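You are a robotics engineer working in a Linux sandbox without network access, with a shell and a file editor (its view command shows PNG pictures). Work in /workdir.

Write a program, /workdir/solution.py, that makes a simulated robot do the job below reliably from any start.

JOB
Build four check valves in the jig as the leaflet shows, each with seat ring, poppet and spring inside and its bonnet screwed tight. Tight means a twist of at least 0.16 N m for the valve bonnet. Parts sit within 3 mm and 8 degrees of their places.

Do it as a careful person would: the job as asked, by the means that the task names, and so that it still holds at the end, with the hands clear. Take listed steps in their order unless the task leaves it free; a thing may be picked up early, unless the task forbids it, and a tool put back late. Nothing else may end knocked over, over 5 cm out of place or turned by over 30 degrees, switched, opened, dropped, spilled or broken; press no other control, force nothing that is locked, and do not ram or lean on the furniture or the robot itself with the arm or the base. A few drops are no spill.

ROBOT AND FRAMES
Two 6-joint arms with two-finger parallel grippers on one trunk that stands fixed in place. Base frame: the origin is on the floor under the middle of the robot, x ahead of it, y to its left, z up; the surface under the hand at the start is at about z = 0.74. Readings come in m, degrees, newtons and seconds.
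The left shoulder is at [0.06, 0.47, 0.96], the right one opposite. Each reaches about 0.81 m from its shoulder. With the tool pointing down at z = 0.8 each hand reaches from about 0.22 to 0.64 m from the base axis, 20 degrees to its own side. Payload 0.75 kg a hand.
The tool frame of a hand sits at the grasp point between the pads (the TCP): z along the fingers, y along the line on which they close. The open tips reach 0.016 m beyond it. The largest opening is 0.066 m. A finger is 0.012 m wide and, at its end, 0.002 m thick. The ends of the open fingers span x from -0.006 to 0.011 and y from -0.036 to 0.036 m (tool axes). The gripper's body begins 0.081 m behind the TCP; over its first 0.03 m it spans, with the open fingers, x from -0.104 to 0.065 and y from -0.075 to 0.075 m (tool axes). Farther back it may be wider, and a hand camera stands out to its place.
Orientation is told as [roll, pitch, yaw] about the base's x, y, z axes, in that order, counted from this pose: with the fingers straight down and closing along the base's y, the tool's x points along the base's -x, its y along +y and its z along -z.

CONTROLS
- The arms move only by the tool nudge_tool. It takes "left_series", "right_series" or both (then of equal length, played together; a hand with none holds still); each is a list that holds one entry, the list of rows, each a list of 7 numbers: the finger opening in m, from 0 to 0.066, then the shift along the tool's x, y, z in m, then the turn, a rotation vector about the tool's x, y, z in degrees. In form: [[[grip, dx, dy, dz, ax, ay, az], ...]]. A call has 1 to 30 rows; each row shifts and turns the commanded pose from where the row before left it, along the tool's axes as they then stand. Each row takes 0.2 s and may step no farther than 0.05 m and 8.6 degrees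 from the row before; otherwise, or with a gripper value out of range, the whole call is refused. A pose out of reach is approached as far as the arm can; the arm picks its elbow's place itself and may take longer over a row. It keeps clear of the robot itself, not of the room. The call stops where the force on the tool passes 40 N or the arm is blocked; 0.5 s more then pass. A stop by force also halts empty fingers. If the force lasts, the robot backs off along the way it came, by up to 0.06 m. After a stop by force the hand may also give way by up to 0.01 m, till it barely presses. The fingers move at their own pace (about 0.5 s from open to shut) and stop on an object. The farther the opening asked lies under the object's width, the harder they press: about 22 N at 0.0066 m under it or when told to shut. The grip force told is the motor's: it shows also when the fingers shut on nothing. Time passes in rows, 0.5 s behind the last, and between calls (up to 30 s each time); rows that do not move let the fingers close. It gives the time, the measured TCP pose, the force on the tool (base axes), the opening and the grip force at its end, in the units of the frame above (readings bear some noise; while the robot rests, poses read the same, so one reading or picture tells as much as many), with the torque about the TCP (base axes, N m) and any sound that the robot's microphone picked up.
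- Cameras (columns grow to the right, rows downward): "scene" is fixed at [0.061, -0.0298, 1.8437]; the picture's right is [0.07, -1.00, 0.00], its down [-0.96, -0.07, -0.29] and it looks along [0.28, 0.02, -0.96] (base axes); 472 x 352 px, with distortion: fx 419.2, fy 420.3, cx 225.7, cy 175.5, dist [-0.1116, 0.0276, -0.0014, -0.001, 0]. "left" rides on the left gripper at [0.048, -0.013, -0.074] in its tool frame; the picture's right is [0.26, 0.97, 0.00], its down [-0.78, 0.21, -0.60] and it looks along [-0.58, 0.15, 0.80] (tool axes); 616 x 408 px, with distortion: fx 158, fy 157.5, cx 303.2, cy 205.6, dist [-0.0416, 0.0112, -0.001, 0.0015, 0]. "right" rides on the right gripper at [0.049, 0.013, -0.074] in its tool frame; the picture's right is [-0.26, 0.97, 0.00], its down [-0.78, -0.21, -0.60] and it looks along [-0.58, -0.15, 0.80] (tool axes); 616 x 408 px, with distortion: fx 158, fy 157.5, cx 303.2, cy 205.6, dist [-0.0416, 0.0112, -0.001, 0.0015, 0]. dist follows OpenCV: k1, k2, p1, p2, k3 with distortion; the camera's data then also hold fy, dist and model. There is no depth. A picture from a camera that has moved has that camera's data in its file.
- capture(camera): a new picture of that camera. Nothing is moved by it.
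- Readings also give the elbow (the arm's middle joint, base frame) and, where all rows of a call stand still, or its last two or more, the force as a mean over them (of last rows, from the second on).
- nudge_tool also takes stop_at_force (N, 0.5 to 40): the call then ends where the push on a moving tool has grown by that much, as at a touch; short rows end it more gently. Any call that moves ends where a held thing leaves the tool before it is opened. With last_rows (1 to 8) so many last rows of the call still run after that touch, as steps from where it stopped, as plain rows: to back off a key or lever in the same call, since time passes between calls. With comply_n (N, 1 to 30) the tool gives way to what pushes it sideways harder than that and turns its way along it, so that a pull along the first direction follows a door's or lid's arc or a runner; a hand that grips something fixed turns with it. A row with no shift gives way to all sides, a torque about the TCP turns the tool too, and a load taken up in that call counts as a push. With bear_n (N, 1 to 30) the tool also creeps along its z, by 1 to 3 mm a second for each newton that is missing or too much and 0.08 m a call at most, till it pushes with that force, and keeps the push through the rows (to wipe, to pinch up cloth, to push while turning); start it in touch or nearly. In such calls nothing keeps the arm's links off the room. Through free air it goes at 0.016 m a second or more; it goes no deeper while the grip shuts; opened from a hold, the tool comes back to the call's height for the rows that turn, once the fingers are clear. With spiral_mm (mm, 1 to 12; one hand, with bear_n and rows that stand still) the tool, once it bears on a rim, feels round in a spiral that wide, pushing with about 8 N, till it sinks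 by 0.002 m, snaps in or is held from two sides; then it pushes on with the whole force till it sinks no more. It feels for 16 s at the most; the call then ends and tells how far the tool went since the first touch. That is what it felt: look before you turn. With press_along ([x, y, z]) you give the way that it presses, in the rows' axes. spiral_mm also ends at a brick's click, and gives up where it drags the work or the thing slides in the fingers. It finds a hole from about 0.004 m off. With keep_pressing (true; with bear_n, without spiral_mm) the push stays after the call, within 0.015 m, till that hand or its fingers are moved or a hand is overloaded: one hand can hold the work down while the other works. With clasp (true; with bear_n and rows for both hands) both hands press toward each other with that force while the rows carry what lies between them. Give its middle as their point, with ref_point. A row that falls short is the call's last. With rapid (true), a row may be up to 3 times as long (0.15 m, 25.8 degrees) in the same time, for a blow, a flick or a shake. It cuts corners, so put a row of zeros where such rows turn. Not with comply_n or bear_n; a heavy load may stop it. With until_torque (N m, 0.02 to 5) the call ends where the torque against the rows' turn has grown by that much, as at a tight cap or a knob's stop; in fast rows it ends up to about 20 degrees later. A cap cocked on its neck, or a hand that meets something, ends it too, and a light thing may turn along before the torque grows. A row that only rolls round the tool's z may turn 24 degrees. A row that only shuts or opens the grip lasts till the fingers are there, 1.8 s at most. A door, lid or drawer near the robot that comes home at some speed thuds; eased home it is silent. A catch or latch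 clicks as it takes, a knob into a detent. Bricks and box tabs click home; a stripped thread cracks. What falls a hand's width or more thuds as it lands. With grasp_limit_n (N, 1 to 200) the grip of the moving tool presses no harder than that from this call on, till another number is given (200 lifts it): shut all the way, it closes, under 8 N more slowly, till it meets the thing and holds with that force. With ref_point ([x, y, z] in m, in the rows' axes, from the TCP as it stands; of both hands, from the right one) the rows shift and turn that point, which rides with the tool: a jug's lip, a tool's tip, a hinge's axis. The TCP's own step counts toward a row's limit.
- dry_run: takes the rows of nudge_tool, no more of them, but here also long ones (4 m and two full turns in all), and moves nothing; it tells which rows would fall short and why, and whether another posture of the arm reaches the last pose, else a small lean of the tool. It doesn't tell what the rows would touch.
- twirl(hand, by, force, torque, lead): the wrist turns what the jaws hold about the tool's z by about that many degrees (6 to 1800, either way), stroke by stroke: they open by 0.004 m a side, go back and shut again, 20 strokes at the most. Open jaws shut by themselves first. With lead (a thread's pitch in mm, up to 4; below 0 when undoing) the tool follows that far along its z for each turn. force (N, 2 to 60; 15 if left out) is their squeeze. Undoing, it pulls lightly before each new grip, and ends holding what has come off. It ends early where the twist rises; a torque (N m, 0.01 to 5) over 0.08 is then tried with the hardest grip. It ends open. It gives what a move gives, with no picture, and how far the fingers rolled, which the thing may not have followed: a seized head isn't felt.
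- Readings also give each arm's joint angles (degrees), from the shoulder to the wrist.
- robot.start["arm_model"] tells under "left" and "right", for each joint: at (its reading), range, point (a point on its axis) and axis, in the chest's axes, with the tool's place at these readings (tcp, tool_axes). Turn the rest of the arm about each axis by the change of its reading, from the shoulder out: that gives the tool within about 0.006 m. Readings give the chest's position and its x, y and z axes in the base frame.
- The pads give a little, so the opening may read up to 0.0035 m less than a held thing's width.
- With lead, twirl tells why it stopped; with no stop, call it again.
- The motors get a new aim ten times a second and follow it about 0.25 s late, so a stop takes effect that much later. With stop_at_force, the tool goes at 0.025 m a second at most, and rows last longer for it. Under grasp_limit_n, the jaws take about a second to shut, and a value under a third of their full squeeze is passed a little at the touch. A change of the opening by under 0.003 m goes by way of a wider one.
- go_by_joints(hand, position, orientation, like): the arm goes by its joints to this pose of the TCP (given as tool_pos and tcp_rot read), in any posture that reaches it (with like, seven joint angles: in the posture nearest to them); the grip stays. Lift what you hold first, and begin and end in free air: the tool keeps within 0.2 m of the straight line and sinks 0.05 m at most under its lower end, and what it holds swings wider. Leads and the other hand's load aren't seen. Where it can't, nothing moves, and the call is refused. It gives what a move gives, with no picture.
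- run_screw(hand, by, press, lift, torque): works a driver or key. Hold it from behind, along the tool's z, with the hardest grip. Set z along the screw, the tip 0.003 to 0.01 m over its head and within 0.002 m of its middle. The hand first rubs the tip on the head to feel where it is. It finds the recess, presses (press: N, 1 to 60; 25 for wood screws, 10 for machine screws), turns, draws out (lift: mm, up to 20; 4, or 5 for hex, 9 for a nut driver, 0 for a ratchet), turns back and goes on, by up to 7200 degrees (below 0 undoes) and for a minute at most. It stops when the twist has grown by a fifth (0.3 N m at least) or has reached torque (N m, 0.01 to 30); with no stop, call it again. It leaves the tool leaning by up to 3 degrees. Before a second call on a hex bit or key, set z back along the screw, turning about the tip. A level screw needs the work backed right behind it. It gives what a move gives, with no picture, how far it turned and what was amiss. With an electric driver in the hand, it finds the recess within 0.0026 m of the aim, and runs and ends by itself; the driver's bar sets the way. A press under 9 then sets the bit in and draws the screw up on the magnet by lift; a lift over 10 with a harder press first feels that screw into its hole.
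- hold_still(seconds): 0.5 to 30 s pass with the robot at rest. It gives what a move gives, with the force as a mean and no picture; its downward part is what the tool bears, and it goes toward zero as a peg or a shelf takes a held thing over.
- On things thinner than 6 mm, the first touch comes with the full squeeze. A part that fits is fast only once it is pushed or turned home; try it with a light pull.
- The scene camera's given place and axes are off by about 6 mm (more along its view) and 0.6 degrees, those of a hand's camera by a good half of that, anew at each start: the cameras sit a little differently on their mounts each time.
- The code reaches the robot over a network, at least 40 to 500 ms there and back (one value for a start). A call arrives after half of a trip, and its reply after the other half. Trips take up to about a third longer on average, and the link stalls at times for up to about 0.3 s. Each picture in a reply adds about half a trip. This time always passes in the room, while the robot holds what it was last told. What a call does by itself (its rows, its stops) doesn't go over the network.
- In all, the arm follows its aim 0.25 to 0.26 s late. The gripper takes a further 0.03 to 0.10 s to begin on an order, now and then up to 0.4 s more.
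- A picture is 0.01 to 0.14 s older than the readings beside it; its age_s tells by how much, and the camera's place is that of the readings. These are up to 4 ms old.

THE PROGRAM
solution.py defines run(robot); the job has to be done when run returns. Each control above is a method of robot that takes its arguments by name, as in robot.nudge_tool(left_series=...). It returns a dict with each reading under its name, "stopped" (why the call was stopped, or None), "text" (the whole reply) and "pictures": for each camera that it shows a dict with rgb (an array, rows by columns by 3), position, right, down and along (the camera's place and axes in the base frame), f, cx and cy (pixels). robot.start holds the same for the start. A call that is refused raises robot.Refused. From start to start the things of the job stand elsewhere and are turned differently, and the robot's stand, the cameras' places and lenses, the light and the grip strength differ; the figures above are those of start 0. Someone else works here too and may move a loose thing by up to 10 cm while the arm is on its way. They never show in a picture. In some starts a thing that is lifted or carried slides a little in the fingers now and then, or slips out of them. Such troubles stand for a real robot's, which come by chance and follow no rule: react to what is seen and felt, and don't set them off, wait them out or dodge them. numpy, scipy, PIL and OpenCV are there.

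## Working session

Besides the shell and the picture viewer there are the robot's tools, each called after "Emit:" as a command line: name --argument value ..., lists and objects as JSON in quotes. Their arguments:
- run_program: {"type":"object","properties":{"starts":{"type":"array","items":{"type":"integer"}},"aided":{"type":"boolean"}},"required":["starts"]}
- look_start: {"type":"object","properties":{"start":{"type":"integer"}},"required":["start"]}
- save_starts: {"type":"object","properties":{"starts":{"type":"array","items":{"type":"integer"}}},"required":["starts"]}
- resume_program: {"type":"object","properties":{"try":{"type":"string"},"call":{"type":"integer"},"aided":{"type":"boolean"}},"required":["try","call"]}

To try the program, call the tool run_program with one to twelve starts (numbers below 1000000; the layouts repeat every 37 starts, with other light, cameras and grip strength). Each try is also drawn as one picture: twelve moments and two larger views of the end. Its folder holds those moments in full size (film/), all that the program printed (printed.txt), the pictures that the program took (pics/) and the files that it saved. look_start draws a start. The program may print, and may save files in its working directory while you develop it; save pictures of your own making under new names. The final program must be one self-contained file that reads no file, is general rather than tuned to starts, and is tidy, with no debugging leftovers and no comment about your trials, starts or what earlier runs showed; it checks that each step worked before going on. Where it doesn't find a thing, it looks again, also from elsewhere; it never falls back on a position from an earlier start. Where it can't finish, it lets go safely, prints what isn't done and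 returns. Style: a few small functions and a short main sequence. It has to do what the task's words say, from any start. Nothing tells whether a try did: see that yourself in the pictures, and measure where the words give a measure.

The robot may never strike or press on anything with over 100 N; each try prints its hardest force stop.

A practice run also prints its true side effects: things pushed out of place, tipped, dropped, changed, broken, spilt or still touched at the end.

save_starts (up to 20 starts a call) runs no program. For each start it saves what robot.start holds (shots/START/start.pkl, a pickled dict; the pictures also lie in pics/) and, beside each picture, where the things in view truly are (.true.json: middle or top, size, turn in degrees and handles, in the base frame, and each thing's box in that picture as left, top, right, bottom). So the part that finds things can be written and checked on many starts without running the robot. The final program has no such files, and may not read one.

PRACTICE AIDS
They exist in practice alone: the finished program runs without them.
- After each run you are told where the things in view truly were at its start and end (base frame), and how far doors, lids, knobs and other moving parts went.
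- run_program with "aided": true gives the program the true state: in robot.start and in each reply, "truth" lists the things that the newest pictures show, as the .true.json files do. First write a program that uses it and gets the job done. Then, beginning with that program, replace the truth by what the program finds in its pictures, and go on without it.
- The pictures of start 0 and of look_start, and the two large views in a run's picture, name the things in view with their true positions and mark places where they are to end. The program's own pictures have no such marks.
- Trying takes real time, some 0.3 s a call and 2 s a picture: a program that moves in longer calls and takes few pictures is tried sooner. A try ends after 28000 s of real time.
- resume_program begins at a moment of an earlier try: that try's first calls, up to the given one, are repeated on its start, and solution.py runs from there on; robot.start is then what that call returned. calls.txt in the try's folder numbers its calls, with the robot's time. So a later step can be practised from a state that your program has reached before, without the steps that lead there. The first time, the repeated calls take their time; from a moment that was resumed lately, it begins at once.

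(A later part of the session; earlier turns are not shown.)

```bash
cd /workdir && cat src/e_*.py src/f_*.py
```

```text
# ---------------------------------------------------------------- the parts, and finding them

def prism(radius, low, high, sides=24):
    """The corners of an upright prism given in mm; radius is the distance of its sides."""
    angle = (np.arange(2 * sides) + 0.5) * 2 * np.pi / sides
    radius = radius / np.cos(np.pi / sides)
    return np.c_[radius * np.cos(angle), radius * np.sin(angle), np.repeat([low, high], sides)] * MM


class Kind:
    """A kind of part. Its patches tell how it shows in its material's map from above and from below. Measures are in mm:

    grip is how high and how wide it is gripped; heights are those of its foot over the nest's floor
    where it begins to go in, where it is let go, and where it then rests. Fallen, it is tilted by one of sprawls (degrees)."""

    def __init__(self, name, material, grip, heights, sprawls, shape, patches):
        self.name, self.material, self.sprawls, self.shape, self.patches = name, material, sprawls, shape, patches
        self.grip_height, self.grip_width, self.entry, self.release, self.seat = np.r_[grip, heights] * MM
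        self.six_sided, self.opening = material == "brass", self.grip_width + 12.5 * MM
        self.radius, self.height = norm(shape.points[:, :2], axis=1).max(), shape.points[:, 2].max()


BODY = Kind("body", "brass", (21, 29), (10.4, 0, 0), [94],
            Shape((6, [(16, 0), (16, 14), (0, 14), (0, 0)]),
                  (48, [(15, 14), (15, 26), (14.1, 27), (14.1, 38), (13.3, 40), (11.5, 40), (11.5, 14)])),
            [(prism(16, 0, 14, 6), 1, 1), (prism(14.3, 14, 40), 1, 1), (prism(11.5, 40, 40), 1.6, None)])
RING = Kind("seat ring", "white", (5.7, 19.2), (40, 36.5, 14), [90],
            Shape((48, [(10.38, 0), (10.38, 6.7), (9.9, 7.2), (6.05, 7.2), (6.05, 0)])),
            [(prism(10.5, 0, 7), 0.2, 1), (prism(10.5, 7, 7), 1, None), (prism(6.1, 7, 7), -0.3, None)])
POPPET = Kind("poppet", "steel", (16, 8.6), (40, 31, 22), [106],
              Shape((48, [(9.4, 0), (10.15, 0.8), (10.15, 5.5), (4.67, 5.5), (4.67, 24), (3.55, 26.4), (0, 26.4), (0, 0)])),
              [(prism(10, 1.5, 5.4), 1, 1), (prism(4.6, 5, 26), 1, 1), (prism(9.8, 0, 1.5), None, 0)])
SPRING = Kind("spring", "dark", (14, 14.4), (48, 35, 28), [90],
              Shape((48, [(7.6, 0), (7.6, 19.6), (5.5, 19.6), (5.5, 0)])),
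              [(prism(7.75, 0, 20), 1, 1)])
BONNET = Kind("bonnet", "brass", (13, 33.8), (40, 32.5, 33), [90, 112],
              Shape((6, [(17, 0), (17, 22), (0, 22), (0, 0)]),
                    (48, [(15.2, 22), (15.2, 23.5), (13.4, 25.6), (7.3, 25.6), (7.3, 44), (6.9, 46), (4.1, 46), (4.1, 22)])),
              [(prism(17, 0, 22, 6), 1, 1), (prism(7.3, 22, 46), 1, 1), (prism(4.1, 46, 46), 0.3, None)])
KINDS = BODY, RING, POPPET, SPRING, BONNET


class Part:
    """A part and its pose: in the world, or in the tool's frame while it is a hand's load of a certain width."""

    def __init__(self, kind, pose, likeness=1, width=0):
        self.kind, self.pose, self.likeness, self.width = kind, pose, likeness, width

    @property
    def points(self):
        return at(self.pose, self.kind.shape.points)

    @property
    def middle(self):
        return at(self.pose, self.kind.height / 2 * UP)

    @property
    def top(self):
        return np.r_[self.middle[:2], self.points[:, 2].max()]

    @property
    def tilt(self):
        return np.degrees(np.arccos(np.clip(self.pose[2, 2], -1, 1)))

    @property
    def stands(self):
        return self.tilt < 37

    @property
    def azimuth(self):
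        """Where the top of a lying part points, in degrees."""
        return np.degrees(np.arctan2(self.pose[1, 2], self.pose[0, 2]))

    def askew(self, heading):
        """By how many degrees fingers with this heading miss the faces that they are to press on."""
        if self.stands:
            return sixth(heading - yaw_of(self.pose) + 30) * (self.kind is BONNET)
        return (heading - self.azimuth + 45) % 90 - 45

    def hold(self, heading=0):
        """Where the fingertips go and how wide they open to grip it; a lying part is gripped across or by its ends."""
        kind = self.kind
        if self.stands:
            return at(self.pose, kind.grip_height * UP), kind.opening
        if abs(np.cos(np.radians(heading - self.azimuth))) > 0.7:
            return at(self.pose, kind.grip_height * UP) - 4 * MM * UP, 2 * kind.radius + 10 * MM
        return self.middle - 4 * MM * UP, kind.height + 10 * MM


def resting(kind, spot, yaw, tilt=0):
    """The pose of a part that stands or lies on the table with its middle over a spot."""
    pose = frame(turn=np.radians(yaw) * UP) @ frame(turn=[0, np.radians(tilt), 0]) @ frame(-kind.height / 2 * UP)
    return frame([spot[0], spot[1], TABLE + 2 * MM - at(pose, kind.shape.points)[:, 2].min()]) @ pose


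def materials(view):
    """How much each pixel looks like each material, judged against the green of the table."""
    r, g, b = np.moveaxis(view.rgb + 1, 2, 0)
    table = (g > 1.12 * r) & (g > 0.95 * b) & (b > 0.9 * r) & (g > 50) & (view.hidden == 0)
    green = np.median(view.rgb[table], 0) if table.sum() > 500 else np.float32([115, 150, 150])
    r, g, b = np.moveaxis((view.rgb + 1) / green, 2, 0)

    def ramp(value, low, high):
        return np.clip((value - low) / (high - low), 0, 1)
    brass, warm = ramp((r - b) / (r + b), 0.17, 0.35), (r - g) / (r + g)
    shade = ramp(np.abs(b / g - 1), 0.12, 0.04) * ramp(g, 0.25, 0.45)
    return {"brass": brass * (1 + 0.6 * ramp(warm, 0.24, 0.32)), "white": r * (1 - brass),
            "steel": ramp(warm, 0.01, 0.1) * ramp(g, 0.45, 0.65) * (1 - brass),
            "dark": ramp(np.maximum(r * 0.8, b), 0.95, 0.55) * (1 - shade),
            "mat": ramp(np.minimum(r, g) - 1.5 * np.abs(b - g), 0.1, 0.6)}


def table_grid(low, high, height):
    x, y = np.meshgrid(*(np.arange(a, b, 2 * MM) for a, b in zip(low, high)))
    return np.dstack([x, y, np.full_like(x, height)])


def peaks(likeness, least):
    return (likeness == cv2.dilate(likeness, np.ones((13, 13)))) & (likeness > least)


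def match(view, image, kind, pose, reach):
    """Slide a part's look by up to reach pixels over its material's map. Gives the best likeness and pose.

    The fixtures are steel-grey or dark too, so for such parts only the nearest surroundings count."""
    side = 1 if at(inv(pose), view.pose[:3, 3])[2] > kind.height else 2
    patches = [(view.pixel(at(pose, patch[0])), patch[side]) for patch in kind.patches if patch[side] is not None]
    corners = np.vstack([outline for outline, _ in patches])
    margin = 2 + 0.12 * np.ptp(corners, axis=0).min()
    low, high = np.int32(corners.min(0) - margin), np.int32(corners.max(0) + margin + 2)
    if np.mean(view.shows(corners)) < 0.9:
        return 0, pose
    look, far = np.zeros((high - low)[::-1] * 3, np.float32), np.ones((high - low)[::-1] * 3, np.uint8)
    for image_of, outline, value in [(far, corners, 0)] + [(look, *patch) for patch in patches]:
        cv2.fillConvexPoly(image_of, cv2.convexHull(np.int32(((outline - low) * 3 + 1) * 16)), value, shift=4)
    near = np.float32(cv2.distanceTransform(far, cv2.DIST_L2, 3)[1::3, 1::3] < 3 * margin) if kind in (POPPET, SPRING) else None
    window = cv2.getRectSubPix(image, (high - low + 2 * reach).tolist(), ((low + high - 1) / 2).tolist())
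    likeness = cv2.matchTemplate(window, cv2.GaussianBlur(look, (0, 0), 2)[1::3, 1::3], cv2.TM_CCOEFF_NORMED, mask=near)
    _, likeness, _, place = cv2.minMaxLoc(np.where(np.abs(likeness) < 1, likeness, 0))
    middle = at(pose, kind.height / 2 * UP)
    slope = (view.pixel(middle + np.eye(3)[:2] * MM) - view.pixel(middle)) / MM
    return likeness, frame(np.r_[np.linalg.solve(slope.T, np.subtract(place, reach)), 0]) @ pose


def best_match(view, image, kind, spot, tilt):
    """The part, standing or lying with this tilt, that best explains what is seen near a spot."""
    def tried(pose, yaw, reach):
        return match(view, image, kind, resting(kind, at(pose, kind.height / 2 * UP), yaw, tilt), reach) + (yaw,)
    reach = int(kind.height / 3 * view.focal[0] / norm(spot - view.pose[:3, 3])) + 2
    coarse, fine = (range(0, 360, 30), range(-15, 16, 5)) if tilt else ([0], range(0, 60 if kind.six_sided else 1, 10))
    fits = sorted((tried(frame(spot), yaw, reach) for yaw in coarse), key=first)[-5:]
    _, pose, yaw = max((tried(pose, yaw, reach // 2) for _, pose, yaw in fits), key=first) if tilt else fits[0]
    likeness, pose, _ = max((tried(pose, yaw + more, 2) for more in fine), key=first)
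    return Part(kind, pose, likeness + 0.17 * (kind is RING and not tilt) - 0.03 * bool(tilt))


def detect(view, fallen=()):
    """The parts that a view seems to show: standing ones, and lying ones of the kinds that may have fallen."""
    eye, maps, found = view.pose[:3, 3], materials(view), []
    far = 1.4 * (eye[2] - TABLE)
    for kind in KINDS:
        grid = table_grid(np.maximum(eye[:2] - far, (0.2, -0.62)), np.minimum(eye[:2] + far, (0.83, 0.58)),
                          TABLE + kind.height / 2)
        radius, pixels = np.hypot(*np.mgrid[-17:18, -17:18]) * 2 * MM - kind.radius, view.pixel(grid)
        inner, outer = radius < 0, np.abs(radius - 8 * MM) < 5 * MM
        contrast = cv2.filter2D(sample(maps["steel" if kind is RING else kind.material], pixels), -1,
                                inner / inner.sum() - outer / outer.sum())
        spots = peaks(contrast, 0.25 if kind in fallen else 0.3) & view.shows(pixels) & (norm(grid[..., :2] - eye[:2], axis=2) < far)
        for spot, strength in zip(grid[spots], contrast[spots]):
            for tilt in [0] + kind.sprawls * (kind in fallen):
                found.append(best_match(view, maps[kind.material], kind, spot, tilt))
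                found[-1].likeness += min(0, strength - (0.15 if kind is SPRING else 0) - (0.3 if tilt else 0.45))
    return [part for part in found if part.likeness > 0.55]


def first(row):
    return row[0]


def apart(found):
    """Of parts found at one place, keep the likeliest; and put the likeliest first."""
    kept = []
    for part in sorted(found, key=lambda part: -part.likeness):
        if all(apart_by(part.middle, other.middle) > 24 * MM for other in kept):
            kept.append(part)
    return kept


def track(view, kind, pose, spread, covers=(), reaches=(3, 2, 1.5)):
    """Refine a part's pose by those of its edges that the covers (shape, pose) leave in sight.

    spread is its doubt in its own axes (mm, degrees). Gives the pose and the share of edges found."""
    middle = frame(kind.grip_height * UP)

    def placed(x):
        return pose @ middle @ frame(x[:3], x[3:]) @ inv(middle)

    def edges_at(seen):
        edges, outline = kind.shape.seen_from(inv(seen)[:3, 3])
        edges = edges[view.shows(view.pixel(edges[:, :3], seen)) & (outline | (kind is not SPRING))]
        for shape, place in covers:
            points = at(inv(place) @ view.pose @ seen, edges[:, :3])
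            edges = edges[~shape.blocks(points, at(inv(place), view.pose[:3, 3]) - points)]
        return edges
    x, _, share = follow(view, view.rgb, edges_at, lambda x: inv(view.pose) @ placed(x),
                         0.3 * np.r_[np.multiply(spread[:3], MM), np.radians(spread[3:])] + 1e-6, reaches, 14)
    return placed(x), share


def best_shifted(view, kind, pose, shifts):
    """Of a pose shifted in these ways, the one whose edges fall on the strongest steps of colour."""
    seen = inv(view.pose) @ pose
    edges, outline = kind.shape.seen_from(inv(seen)[:3, 3])
    edges = edges[outline | (kind is not SPRING)]
    across, pixels = view.normals(edges, seen)[1], view.pixel(at(pose, edges[:, :3]) + shifts[:, None])
    steps = norm(sample(view.rgb, pixels + 0.7 * across) - sample(view.rgb, pixels - 0.7 * across), axis=2)
    score = np.sum(np.minimum(steps / 50, 1) * view.shows(pixels), 1) / (view.shows(pixels).sum(1) + 5)
    return frame(shifts[np.argmax(score - 12 * norm(shifts, axis=1))]) @ pose


def locate(view, kind, guesses, spread, covers=()):
    """Track a part from several guesses. Gives the fit that finds most of its edges, near the first guess if as good."""
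    fits = [track(view, kind, guess, spread, covers) for guess in guesses]
    return max(fits, key=lambda fit: fit[1] - 15 * norm(fit[0][:3, 3] - guesses[0][:3, 3]))


def turned(kind, pose):
    """A pose, and for a six-sided part the other ways that it may be turned."""
    return [pose @ frame(turn=yaw * UP) for yaw in np.radians(range(0, 60 if kind.six_sided else 1, 12))]


# ---------------------------------------------------------------- the bench, and ways across it

# Keep-out blocks round the jig, and the drop at the table's edge (ahead, left; mm): two corners, top, rounding.
FIXTURES = MM * np.array(
    [(-50, -134, 50, 134, 12, 0), (0, -96, 0, 96, 22.5, 29), (-130, -900, 70, -443, 66, 0), (-160, 610, 90, 900, 60, 0),
     (-165, 430, -122, 590, 16, 5), (-900, -990, -240, 990, -500, 0)]
    + [(115 + 0.577 * z, y0, 900, y1, z + 10, 0) for z in range(0, 270, 15) for y0, y1 in ((-212, 212), (-950, -528), (555, 980))])
TRAY_PLACES = [box_points((-90, -10), (y - 40, y + 40), (0, 0), 2) for y in (-256.5, 256.5)]
TRAY_TURNS = [frame(turn=yaw * UP) for yaw in np.radians(np.arange(-7.5, 8, 1.5))]
TRAY_EDGES = np.vstack([line(*ends, count) for s in (-1, 1) for z in (0, 9) for *ends, count in (
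    ((-120, 91 * s, z), (120, 91 * s, z), (0, s, 0), 16), ((136 * s, -75, z), (136 * s, 75, z), (s, 0, 0), 10))])
TRAY_WALLS = np.array([line(a, b, UP, 6)[:, :3] for s in (-1, 1)
                       for a, b in (((-135, 90 * s, 0), (135, 90 * s, 0)), ((135 * s, -90, 0), (135 * s, 90, 0)))])
FINGER_POINTS = np.vstack([np.linspace(FINGER_BLOCKS[0, :4], FINGER_BLOCKS[0, 4:], 8).reshape(-1, 3), FINGER_BLOCKS[1]])
GRIPPER_POINTS = np.vstack([box_points((-25, 25), (-75, 75), (-81, -115), 25), box_points((-108, -60), (-21, 21), (-90, -140), 30),
                            box_points((45, 72), (-23, 23), (-70, -95), 12), box_points((-35, 35), (-35, 35), (-130, -200), 40)])
LEANS, HEADINGS = range(10, 51, 5), np.arange(-140, 141, 5)


def rest_pose(hand):
    return tips_at([0.33, 0.36 * hand.sign, 0.97], 0, -20 * hand.sign)


class Bench:
    """What is known to stand where: the jig, the loose parts, and the parts in each nest."""

    def __init__(self, hands, jig):
        self.hands, self.jig, self.loose, self.valves = hands, jig, [], [[] for _ in NESTS]
        self.station = jig @ frame([0, 0, TABLE - PLATE], -np.pi / 2 * UP)
        self.nests = [jig @ frame(nest) for nest in NESTS]
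        self.tight, self.failures, self.phantoms, self.bumps = set(), [], [], []
        self.tray_votes = np.array([[-norm(places - places.mean(0), axis=1) - abs(turn[1, 0]) for turn in TRAY_TURNS]
                                    for places in TRAY_PLACES])

    @property
    def parts(self):
        return self.loose + sum(self.valves, [])

    @property
    def walls(self):
        rows = []
        for places, votes in zip(TRAY_PLACES, self.tray_votes):
            turn, place = np.unravel_index(votes.argmax(), votes.shape)
            for wall in at(TRAY_TURNS[turn], TRAY_WALLS) + places[place]:
                rows += [(*np.minimum(a, b)[:2], *np.maximum(a, b)[:2], 12 * MM, 3 * MM) for a, b in zip(wall, wall[1:])]
        return np.array(rows)

    def blocks(self, but=()):
        rows = []
        for part in self.parts + self.bumps:
            if part not in but:
                ends = at(inv(self.station) @ part.pose, [0 * UP, part.kind.height * UP])[:, :2]
                rows.append((*ends.min(0), *ends.max(0), part.top[2] - TABLE, part.kind.radius))
        return np.vstack([FIXTURES, self.walls, *rows])

    def gaps(self, points, blocks):
        """How far each point lies beside each block, and how far over it."""
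        p = at(inv(self.station), points)[:, None]
        beside = norm(np.maximum(np.maximum(blocks[:, :2] - p[..., :2], p[..., :2] - blocks[:, 2:4]), 0), axis=2)
        return beside - blocks[:, 5], p[..., 2] - blocks[:, 4]

    def room(self, points, blocks):
        """The least distance between these points and the blocks."""
        return np.hypot(*np.maximum(self.gaps(points, blocks), 0)).min(initial=1)

    def standing(self, kind):
        return [part for part in self.loose if part.kind is kind and part.stands]

    def fallen(self):
        """The kinds of which a part lies, or may lie since it has gone astray in a mishap."""
        return [kind for kind in KINDS if self.failures and self.missing(kind) > 0
                or any(part.kind is kind and not part.stands for part in self.loose)]

    def missing(self, kind):
        """How many parts of a kind are not known to be anywhere."""
        return len(NESTS) - sum(part.kind is kind for part in self.parts)

    def complete(self):
        return all(self.missing(kind) <= 0 for kind in KINDS)

    def unfinished(self):
        lacks = [[kind.name for kind in KINDS[len(valve):]] + ["tightening"] for valve in self.valves]
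        return "; ".join(f"valve {n + 1} from the right lacks {', '.join(lack)}" for n, lack in enumerate(lacks) if n not in self.tight)

    def nearer(self, point):
        return min(self.hands, key=lambda hand: apart_by(SHOULDER[hand.side], point))

    def look(self, hand):
        """A picture in which to find loose parts."""
        view = hand.look()
        for part in sum(self.valves, []):
            view.hide(part.points, margin=3)
        return view

    def news(self, found):
        """The finds that lie where a part can be, where none is known, and where no such part was sought twice in vain."""
        found = apart([part for part in found if sum((other.kind, other.stands) == (part.kind, part.stands)
                       and apart_by(other.middle, part.middle) < 10 * MM for other in self.phantoms) < 2])
        return [part for part in found if self.gaps(part.middle[None], FIXTURES)[0].min() > 2 * MM
                and all(apart_by(other.middle, part.middle) > 20 * MM for other in self.loose)]

    def notice(self, found, least=0.72):
        """Take in the detected parts that are new; doubtful ones only while their kind is short."""
        for part in self.news(found):
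            if part.likeness > (least + 0.05 * (not part.stands) if self.missing(part.kind) > 0 else 0.84 if part.stands else 1):
                self.loose.append(part)

    def notice_trays(self, view):
        """Count, for each place where a tray may stand, how well its outline parts it from the green mat."""
        seen, mat = inv(view.pose) @ self.station, materials(view)["mat"]
        for places, tray_votes in zip(TRAY_PLACES, self.tray_votes):
            eye = inv(seen)[:3, 3] - places.mean(0)
            facing = ((eye - TRAY_EDGES[:, :3]) * TRAY_EDGES[:, 6:]).sum(1) > 0
            edges = TRAY_EDGES[(facing == (TRAY_EDGES[:, 2] == 0)) & (norm(TRAY_EDGES[:, :3] - eye, axis=1) < 1.8 * eye[2])]
            for turn, votes in zip(TRAY_TURNS, tray_votes) if len(edges) else ():
                outer, inner = (view.pixel(places[:, None] + at(turn, edges[:, :3] + side * edges[:, 6:]), seen)
                                for side in (1.5 * MM, -1.5 * MM))
                votes += np.sum((sample(mat, outer) - sample(mat, inner)) * view.shows(outer) * view.shows(inner), 1)

    def costs(self, hand, point, opening, lean, but=()):
        """For each heading, how awkward it is to have the fingertips at a point and to shut them (infinite if impossible)."""
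        costs, blocks = np.full(len(HEADINGS), np.inf), self.blocks(but)
        blocks = blocks[self.gaps(point[None], blocks)[0][0] < 0.22]
        fingers = np.vstack([both_fingers(FINGER_POINTS, opening), both_fingers(FINGER_POINTS[:4], max(0, opening - 10 * MM))])
        ahead = bearing(hand, point)
        for k in np.flatnonzero(np.abs(HEADINGS - ahead) < 93):
            pose = tips_at(point, lean, HEADINGS[k])
            spare = next((s for s in (1, 0.35) if hand.reaches(pose, s) and hand.reaches(frame(0.065 * UP) @ pose, s)), 0)
            if spare and at(pose, GRIPPER_POINTS)[:, 2].min() > TABLE + 10 * MM:
                room = min(1.5 * self.room(at(pose, fingers), blocks), self.room(at(pose, GRIPPER_POINTS), blocks) - 5 * MM)
                if room > 0.7 * MM:
                    costs[k] = 30 * MM / min(room, 30 * MM) + ((HEADINGS[k] - ahead) / 50) ** 2 + 10 * (1 - spare)
        return costs + max(0, 0.05 - hand.sign * point[1]) * 10

    def clear_way(self, hand, poses):
        """These poses at the heights where the hand and its load pass over everything, and what that way costs.

        It is high enough for a part that stands where none is known; a load is best carried over bare table."""
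        points = np.vstack([both_fingers(FINGER_POINTS[::3], max(hand.grip, 0.034)), GRIPPER_POINTS])
        if hand.load:
            points = np.vstack([points, at(hand.load.pose, prism(hand.load.kind.radius / MM, hand.load.kind.height / MM, 0, 6))])
        blocks, heights, cost = np.vstack([self.blocks(), (-2, -2, 2, 2, 46 * MM, 0)]), [], 0
        for pose in poses:
            beside, over = self.gaps(at(pose, points), blocks)
            heights.append(pose[2, 3] + (14 if hand.load else 32) * MM - over[beside < 10 * MM].min())
            cost += 0.08 * bool(hand.load and beside[-6:, :-1].min() < 8 * MM)
        heights[0], heights[-1] = max(heights[0], poses[0][2, 3]), max(heights[-1], poses[-1][2, 3])
        steps = np.arange(len(poses))
        heights = (heights - 20 * MM * np.maximum(np.abs(steps - steps[:, None]) - 1, 0)).max(1)
        way = [frame((height - pose[2, 3]) * UP) @ pose for height, pose in zip(heights, poses)]
        return cost + np.sum(heights - TABLE) + 100 * sum(not hand.reaches(pose, 0.2) for pose in way), way

    def travel(self, hand, goal):
        """Send the other hand to rest, and go to a pose."""
        for other in self.hands:
            if other is not hand and norm(other.pose[:3, 3] - rest_pose(other)[:3, 3]) > 0.04:
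                self.go(other, rest_pose(other))
        if len(between(hand.pose, goal, 6 * MM, 3)) > 1:
            self.go(hand, goal)

    def go(self, hand, goal):
        """Go to a pose over everything else, with the fingers turned more upright where the arm needs that."""
        hand.offset = np.eye(4)
        start = hand.pose
        swing = np.linspace(hand.joints, hand.joints_for(goal), 2 * len(between(start, goal, 0.03, 8)) + 1)
        cost, way = self.clear_way(hand, [hand.model(joints, hand.bend) for joints in swing])
        ways = [(cost + 90, way)]
        aside = unit(np.cross(goal[:3, 3] - start[:3, 3], UP))
        for tilt in np.radians([0, 12, 24]):
            vias = [frame(aside * detour) @ pose @ frame(turn=[0, tilt, 0]) for pose in between(start, goal, 1, 360, 4)[:3]
                    for detour in ((0, -0.04, 0.04, -0.08, 0.08, -0.14, 0.14) if hand.load else (0, -0.12, 0.12))]
            ways += [self.clear_way(hand, [start] + between(start, via, 0.02, 6) + between(via, goal, 0.02, 6))
                     for via in vias if via[0, 3] > min(self.jig[0, 3] - 0.18, start[0, 3] - MM, goal[0, 3] - MM)]
            cost, way = min(ways, key=first)
            if cost < 100:
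                break
        stretch, way = 10 if hand.load else 20, [pose for pose in way if hand.reaches(pose, -1)]
        for k in range(0, len(way), stretch):
            hand.move(*way[k:k + stretch], pace=0.018 if hand.load else 0.03)
        hand.move(goal, rests=1)
```

```bash
cd /workdir && sed -n 1,360p src/g_*.py
```

```text
# ---------------------------------------------------------------- looking round and planning

def set_up(hands):
    """Calibrate both arms at the jig."""
    for _ in range(3):
        sightings = []
        try:
            for hand in hands:
                hand.bend = np.zeros(9)
                hand.jump(rest_pose(hand))
            for hand in hands:
                jig = calibrate(hand, sightings)
                hand.move(rest_pose(hand), pace=0.04)
            return Bench(hands, jig)
        except Mishap as mishap:
            print("trying again:", mishap)
    raise Stuck("the arms could not be calibrated at the jig")


def sweep(bench, ahead, aside):
    """What both hands' cameras find on a round over the whole bench, shifted by so much."""
    found, fallen = [], bench.fallen()
    for hand in bench.hands:
        bench.travel(hand, rest_pose(hand))
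        hand.grip = 0
        for x, y, lean, heading in ((0.33, 0.36, 8, 0), (0.33, 0.1, 8, -10), (0.48, 0.1, 25, -20), (0.47, 0.36, 15, 0), (0.6, 0.36, 24, 0)):
            hand.move(tips_at([max(x + ahead, 0.3), (y + aside) * hand.sign, 0.94], lean, heading * hand.sign), rests=1, pace=0.03)
            view = bench.look(hand)
            found += detect(view, fallen)
            bench.notice_trays(view)
    return found


def look_closely(bench, hand, point):
    """What a hand's camera finds from close over a point."""
    hand.grip = 0
    bench.travel(hand, looking_at(hand, point))
    return detect(bench.look(hand), bench.fallen())


def doubtful(bench, found, visited):
    """The likeliest unvisited find that may make up for a short kind, or else one of a kind that there are too many of."""
    parts = ([part for part in bench.news(found) if bench.missing(part.kind) > 0 and part.likeness > 0.64]
             + [part for part in bench.loose[::-1] if bench.missing(part.kind) < 0 and part.likeness < 0.93]
             + [part for part in bench.news(found) if bench.missing(part.kind) > 0])
    return next((part for part in parts if all(apart_by(part.middle, spot) > 20 * MM for spot in visited)), None)


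def survey(bench):
    """List the loose parts anew. If some are short, look closely at doubtful finds, and go round again elsewhere."""
    found, visited = [], []
    for ahead, aside in ((0, 0), (-0.05, 0.09), (0.02, -0.07)):
        found += sweep(bench, ahead, aside)
        for looks_left in range(4, -1, -1):
            bench.loose = []
            bench.notice(found)
            if bench.complete():
                return
            part = doubtful(bench, found, visited)
            if part and looks_left:
                visited.append(part.middle)
                found = [other for other in found if apart_by(other.middle, part.middle) > 15 * MM]
                found += look_closely(bench, bench.nearer(part.middle), part.top + 0.05 * UP)
    bench.phantoms = []


def looking_at(hand, point):
    """The most upright pose with the fingertips at a point, or as near to it as the arm gets."""
    while True:
        for lean in LEANS[:-1]:
            pose = tips_at(point, lean, bearing(hand, point))
            if hand.reaches(pose):
                return pose
        point = point + 0.02 * unit(rest_pose(hand)[:3, 3] - point)


def search(bench, hand, point):
    """Look from close by for a part that has come to lie near a point, and then everywhere."""
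    for ahead, aside in ((0, 0), (-0.07, 0.05), (-0.04, -0.08), (0.05, 0)):
        spot = np.array([np.clip(point[0] + ahead, 0.28, bench.jig[0, 3] + 0.08), point[1] + aside, TABLE + 0.14])
        if not bench.complete():
            bench.notice(look_closely(bench, hand, spot))
    if not bench.complete():
        survey(bench)


def free_spot(bench, hand, lean, kind):
    """A roomy place on the table where this hand can put a part, as near as may be to the front of the jig."""
    spots = table_grid((bench.jig[0, 3] - 0.18, -0.4), (bench.jig[0, 3] + 0.04, 0.4), TABLE)[::8, ::8].reshape(-1, 3)
    room = bench.gaps(spots, bench.blocks())[0].min(1)
    order = np.argsort(0.15 * norm(spots - bench.jig[:3, 3] + [0.12, 0, 0], axis=1) - np.minimum(room, 0.045))
    for spot in spots[order][room[order] > 0.025]:
        if (hand.reaches(tips_at(spot + 0.01 * UP, lean, bearing(hand, spot)), 1.5)
                and bench.costs(hand, spot + kind.grip_height * UP, kind.opening, lean).min() < 8):
            return spot
    return spots[order[0]]


def taking(bench, hand, part, lean, heading=0):
    """For each heading, how awkward it is to grip a part; the fingers can turn it by a little to suit them."""
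    askew = part.askew(HEADINGS)
    return bench.costs(hand, *part.hold(heading), lean, [part]) + np.where(np.abs(askew) < 21, (askew / 4) ** 2, np.inf)


def shyness(bench, hand, part):
    """For each heading, a further cost where gripping a part has failed before; a ring is dragged clear in the end."""
    failures = [(its_hand, heading) for its_hand, point, heading in bench.failures if apart_by(point, part.middle) < 15 * MM]
    if part.kind is RING and part.stands and len(failures) > 2:
        return np.inf
    return sum(1 + 4 * (its_hand is hand) * (np.abs(HEADINGS - heading) < 25) for its_hand, heading in failures)


def cheapest(options):
    cost, *best = min(options, key=first, default=[np.inf])
    return best if np.isfinite(cost) else None


def plan(bench, parts, n=None, leans=LEANS):
    """The least awkward way to bring one of these standing parts to nest n, or else to a free spot.

    Gives hand, part, lean, the heading to take it and the tool's pose to put it; or None."""
    options = []
    for hand, lean in itertools.product(bench.hands, leans):
        put = None
        for part in parts:
            kind, take = part.kind, taking(bench, hand, part, lean) + shyness(bench, hand, part)
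            if np.isfinite(take).any() and put is None:
                point = free_spot(bench, hand, lean, kind) if n is None else at(bench.nests[n], kind.seat * UP)
                point = point + (kind.grip_height if n is None else max(kind.grip_height + kind.release, kind.entry) - kind.seat) * UP
                put = bench.costs(hand, point, kind.opening + WIDER, lean, () if n is None else bench.valves[n])
            if put is not None:
                cost = take[:, None] + put + (lean / 20) ** 2 + np.abs(HEADINGS[:, None] - HEADINGS) / 200
                if kind is BODY and n is not None:
                    cost[np.abs(sixth(HEADINGS[:, None] - yaw_of(part.pose) - HEADINGS + yaw_of(bench.jig))) > 2.5] = np.inf
                i, j = np.unravel_index(cost.argmin(), cost.shape)
                options.append((cost[i, j], hand, part, lean, HEADINGS[i], tips_at(point, lean, HEADINGS[j])))
    return cheapest(options)


def plan_raising(bench, part):
    """Like plan, for a lying part: swing it so near to upright that it rights itself, or else lay it elsewhere in line with the arm."""
    kind, options, puts = part.kind, [], {}
    for hand, lean, quarter in itertools.product(bench.hands, range(-35, 46, 10), range(4)):
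        square = part.azimuth + 90 * quarter
        costs = taking(bench, hand, part, lean, square) + shyness(bench, hand, part)
        take, heading = min(zip(np.where(np.cos(np.radians(HEADINGS - square)) > 0.9, costs, np.inf), HEADINGS))
        swings = [((1 - quarter) * 5 * round((part.tilt - left) / 5), left / 4) for left in (0, 12, 24, 33) if quarter % 2 == 0]
        for swing, penalty in swings + [(0, 30)]:
            if np.isfinite(take) and -35 <= lean + swing <= 45:
                if (hand, lean + swing) not in puts:
                    point = free_spot(bench, hand, lean + swing, kind) + kind.grip_height * UP
                    puts[hand, lean + swing] = point, bench.costs(hand, point, kind.opening + WIDER, lean + swing)
                point, put = puts[hand, lean + swing]
                put = put + 20 * (not swing) * np.sin(np.radians(HEADINGS + 90 * quarter - bearing(hand, point))) ** 2
                goal = tips_at(point, lean + swing, HEADINGS[put.argmin()])
                options.append((take + put.min() + penalty, hand, part, lean, heading, goal))
    return cheapest(options)


# ---------------------------------------------------------------- taking a part and setting it down

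WIDER = 6 * MM


def sight_loose(view, part, doubt, least=0.4):
    """Refine a loose part's pose, given its doubt in mm."""
    kind, shifts = part.kind, box_points((-doubt, doubt), (-doubt, doubt), (-0.7 * doubt, 0.7 * doubt), doubt)
    guesses = (turned(kind, part.pose) if part.stands else [part.pose]) + [frame(shift) @ part.pose for shift in shifts]
    turns = [0, 0, 15 * kind.six_sided] if part.stands else [10, 2, 3 * kind.six_sided]
    pose, share = locate(view, kind, guesses, [doubt] * 3 + turns)
    if share < least:
        raise Mishap(f"the {kind.name} is no longer where it was")
    part.pose = pose


def approach(bench, hand, part, lean, heading):
    """Hover over a part, see it and its neighbours anew, and take it off the list of loose parts."""
    bench.travel(hand, tips_at(part.top + 0.04 * UP, lean, heading))
    view, kind, stood = bench.look(hand), part.kind, part.stands
    found = detect(view, () if stood else [kind])
    found += [best_match(view, materials(view)[kind.material], kind, part.middle, tilt) for tilt in kind.sprawls if not stood]
    found = apart([seen for seen in found if seen.likeness > 0.7])
    bench.notice(found, 0.84)
    bench.loose.remove(part)
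    bench.phantoms.append(part)
    seen = next((seen for seen in found if seen.kind is kind and apart_by(seen.middle, part.middle) < 20 * MM), None)
    part.pose = (seen or part).pose
    sight_loose(view, part, 3.5, 0.3 if seen and seen.likeness > 0.8 else 0.52 if part.stands else 0.45)
    bench.phantoms.pop()
    if part.stands != stood:
        raise Mishap(f"the {kind.name} stands after all")


def close_in(hand, part, lean, heading):
    """Bring the fingertips down by sight to where a part is gripped."""
    hand.move(tips_at(np.r_[part.hold(heading)[0][:2], part.top[2] + 12 * MM], lean, heading), rests=1)
    sight_loose(hand.look(), part, 3)
    if part.top[2] > part.hold(heading)[0][2] + 3 * MM:
        hand.move(tips_at(part.hold(heading)[0] + 9 * MM * UP, lean, heading))
    hand.centre(TIP, part.hold(heading)[0] + 3.5 * MM * UP, 1.5 * MM)
    sight_loose(hand.look(), part, 1.5)
    point = part.hold(heading)[0]
    hand.centre(TIP, point + 2.5 * MM * UP, 0.9 * MM)
    hand.sink(TIP, point[2] - 0.3 * MM)
    if norm(at(hand.pose, TIP) - point) > 4 * MM:
        raise Mishap(f"the fingers do not get down round the {part.kind.name}")


def pick(bench, hand, part, lean, heading):
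    """Grip a part, and see how it sits in the fingers."""
    kind, hand.grip = part.kind, part.hold(heading)[1]
    approach(bench, hand, part, lean, heading)
    costs = taking(bench, hand, part, lean, heading) + ((HEADINGS - heading) / 7) ** 2
    cost, heading = min(zip(np.where(np.abs(HEADINGS - heading) <= 15, costs, np.inf), HEADINGS))
    if np.isinf(cost):
        bench.loose.append(part)
        raise Mishap(f"there is no longer room to grip the {kind.name} from this side")
    close_in(hand, part, lean, heading)
    hand.set_grip(0)
    shallow = at(inv(hand.pose), part.hold(heading)[0]) - TIP
    wider = hand.width - kind.grip_width
    if hand.width < 4 * MM or part.stands and (not -1.8 * MM < wider < (1.8 + 0.28 * abs(part.askew(heading))) * MM
                                               or kind is RING and not -2 * MM < shallow[2] < 1.1 * MM):
        raise Mishap(f"the {kind.name} was not gripped well")
    hand.load, hand.origin = Part(kind, frame([0, -shallow[1], 0]) @ inv(hand.pose) @ part.pose, width=hand.width), hand.pose
    sight_load(hand, hand.look(), shifts=box_points((-3.5, 3.5), (-1, 1), (0, 0), 0.4))


def slides(kind):
    """The shifts by which a part may have slid down in the fingers."""
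    return box_points((0, 0), (0, 0), ((kind.grip_height - kind.height) / MM - 2, 1), 0.4)


def sight_load(hand, view, covers=(), shifts=np.zeros((1, 3))):
    """Refine the load's pose, trying these shifts (out, aside and up); then hide it in the view."""
    kind, tool = hand.load.kind, view.pose @ inv(hand.mount)
    if hand.width < 4 * MM:
        raise Mishap(f"the {kind.name} has slipped out")
    guess = best_shifted(view, kind, tool @ hand.load.pose, at(frame(turn=np.radians(heading_of(tool)) * UP), shifts))
    pose, share = track(view, kind, guess, [0.7, 0.7, 0.7, 2, 2, 3 * kind.six_sided], covers)
    if share < 0.5 and kind.six_sided:
        tipped = [tool @ frame(TIP, [0, tilt, 0]) @ frame(-TIP) @ inv(tool) @ guess for tilt in np.radians([0, -7, 7, -14, 14])]
        pose, share = locate(view, kind, tipped + turned(kind, guess), [1, 1, 1, 4, 4, 12], covers)
    hand.load.pose = inv(tool) @ pose
    view.hide(at(pose, kind.shape.points))
    return share


def let_go(hand):
    """Open and rise."""
    kind, hand.load = hand.load.kind, None
    hand.set_grip(min(OPEN, hand.width + 12.5 * MM + WIDER))
    hand.rise(kind.height - kind.grip_height + 0.03)


def touch_down(bench, hand, goal):
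    """Lower the load onto the table with the tool at this pose. False if something is seen or felt to be in the way."""
    kind = hand.load.kind
    bench.travel(hand, frame(0.07 * UP) @ goal)
    view = bench.look(hand)
    sight_load(hand, view, shifts=slides(kind))
    found = [part for part in detect(view) if part.likeness > 0.65]
    bench.notice(found, 0.84)
    goal = frame((TABLE - at(goal, hand.load.points)[:, 2].min()) * UP) @ goal
    spot = at(goal, hand.load.middle)
    if all(apart_by(part.middle, spot) > part.kind.radius + kind.radius + 4 * MM for part in bench.loose + found):
        hand.move(frame(14 * MM * UP) @ goal)
        hand.lower(frame(-5 * MM * UP) @ goal)
        if at(hand.pose, hand.load.points)[:, 2].min() < TABLE + 10 * MM:
            return True
        hand.rise(0.05)
    bench.bumps.append(Part(BONNET, resting(BONNET, spot, 0)))
    return False


def set_down(bench, hand, goal):
    """Put the load on the table with the tool at this pose, or elsewhere if something has come to stand there."""
    kind = hand.load.kind
    for _ in range(4):
        if touch_down(bench, hand, goal):
            part = Part(kind, hand.pose @ hand.load.pose)
            part.pose = (resting(kind, part.pose[:3, 3], yaw_of(part.pose)) if part.stands
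                         else resting(kind, part.middle, part.azimuth, kind.sprawls[0]))
            bench.loose.append(part)
            return let_go(hand)
        goal = frame((free_spot(bench, hand, lean_of(goal), kind) - at(goal, hand.load.middle)) * [1, 1, 0]) @ goal
    raise Mishap(f"there is no room to set the {kind.name} down")


def drag_clear(bench, ring):
    """Draw a ring into the open with the shut fingertips in its hole. False if there is no way to."""
    way = cheapest((cost + abs(lean - 25) / 10, hand, lean, heading) for hand in bench.hands for lean in LEANS
                   for cost, heading in zip(bench.costs(hand, ring.top + 3 * MM * UP, 0, lean, [ring]), HEADINGS))
    if way:
        hand, lean, heading = way
        hand.grip, corner = 0, TIP + [2 * MM, 0, 0]
        approach(bench, hand, ring, lean, heading)
        hand.move(tips_at(ring.top + 14 * MM * UP, lean, heading), rests=1)
        sight_loose(hand.look(), ring, 3)
        hand.centre(corner, ring.top + 4 * MM * UP, MM)
        hand.sink(corner, ring.top[2] - 4 * MM)
        shifts = unit(prism(1, 0, 0)) * 28 * MM
        room = [bench.gaps(ring.middle + np.outer([0.2, 0.5, 0.75, 1], shift), bench.blocks())[0].min(1) for shift in shifts]
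        shift = shifts[np.argmax(np.cumprod(np.clip(room, 1e-6, 0.03), 1)[:, -1])]
        hand.move(frame(shift - MM * UP) @ hand.pose, pace=3 * MM)
        hand.rise(0.05)
    return bool(way)


# ---------------------------------------------------------------- putting a part in its valve

def covers_of(bench, n, count=None):
    return [(NEST, bench.nests[n])] + [(part.kind.shape, part.pose) for part in bench.valves[n][:count]]


def holding_over(hand, place, height, heading):
    """The tool's pose with the load upright at this height over a place; a body keeps its flats in line with it."""
    turn = heading - heading_of(place @ inv(hand.load.pose))
    return place @ frame(height * UP, np.radians(turn - (hand.load.kind is BODY) * sixth(turn)) * UP) @ inv(hand.load.pose)


def look_at_jig(bench, hand):
    """Take a picture, and correct the arm's readings by where it shows the jig."""
    view = hand.look()
    plain = view.hidden.copy()
    for part in bench.parts:
        view.hide(part.points)
    if hand.load:
        view.hide(hand.load.points, inv(hand.mount))
    seen, _, share = track_jig(view, inv(view.pose) @ bench.jig, (5, 3, 2, 1.5))
    if share < 0.45:
        raise Mishap("the jig is not where it was")
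    hand.offset = bench.jig @ inv(view.pose @ seen) @ hand.offset
    view.pose, view.hidden = bench.jig @ inv(seen), plain
    return view


def sight_target(bench, hand, n, carried=False):
    """Look at the load and at what it is to go in or on. Gives the pose, on the nest's floor, to centre it on."""
    kind, view, place = hand.load.kind, look_at_jig(bench, hand), bench.nests[n].copy()
    if sight_load(hand, view, covers_of(bench, n), slides(kind) if carried else np.zeros((1, 3))) < 0.3 and carried:
        raise Mishap(f"the {kind.name} is not seen in the fingers")
    if bench.valves[n]:
        index = 2 if kind is SPRING else 0
        guide = bench.valves[n][index]
        pose, share = track(view, guide.kind, guide.pose, [1, 1, 0.5, 0, 0, 2 * guide.kind.six_sided], covers_of(bench, n, index))
        place[:2, 3] = (pose if share > 0.35 else guide.pose)[:2, 3]
    return place


def feel_in(bench, hand, n, heading, place, shift):
    """Lower the load, shifted by so much, into a valve. Gives where its foot is then seen over the nest's floor."""
    kind = hand.load.kind
    hand.move(shift @ holding_over(hand, place, kind.entry + 5 * MM, heading), rests=1)
    place = sight_target(bench, hand, n)
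    hand.settle(shift @ holding_over(hand, place, kind.entry + 2.5 * MM, heading), 0.6 * MM, 1.5 * MM, 10)
    hand.lower(shift @ holding_over(hand, place, kind.release, heading), wiggle=True)
    place = sight_target(bench, hand, n)
```

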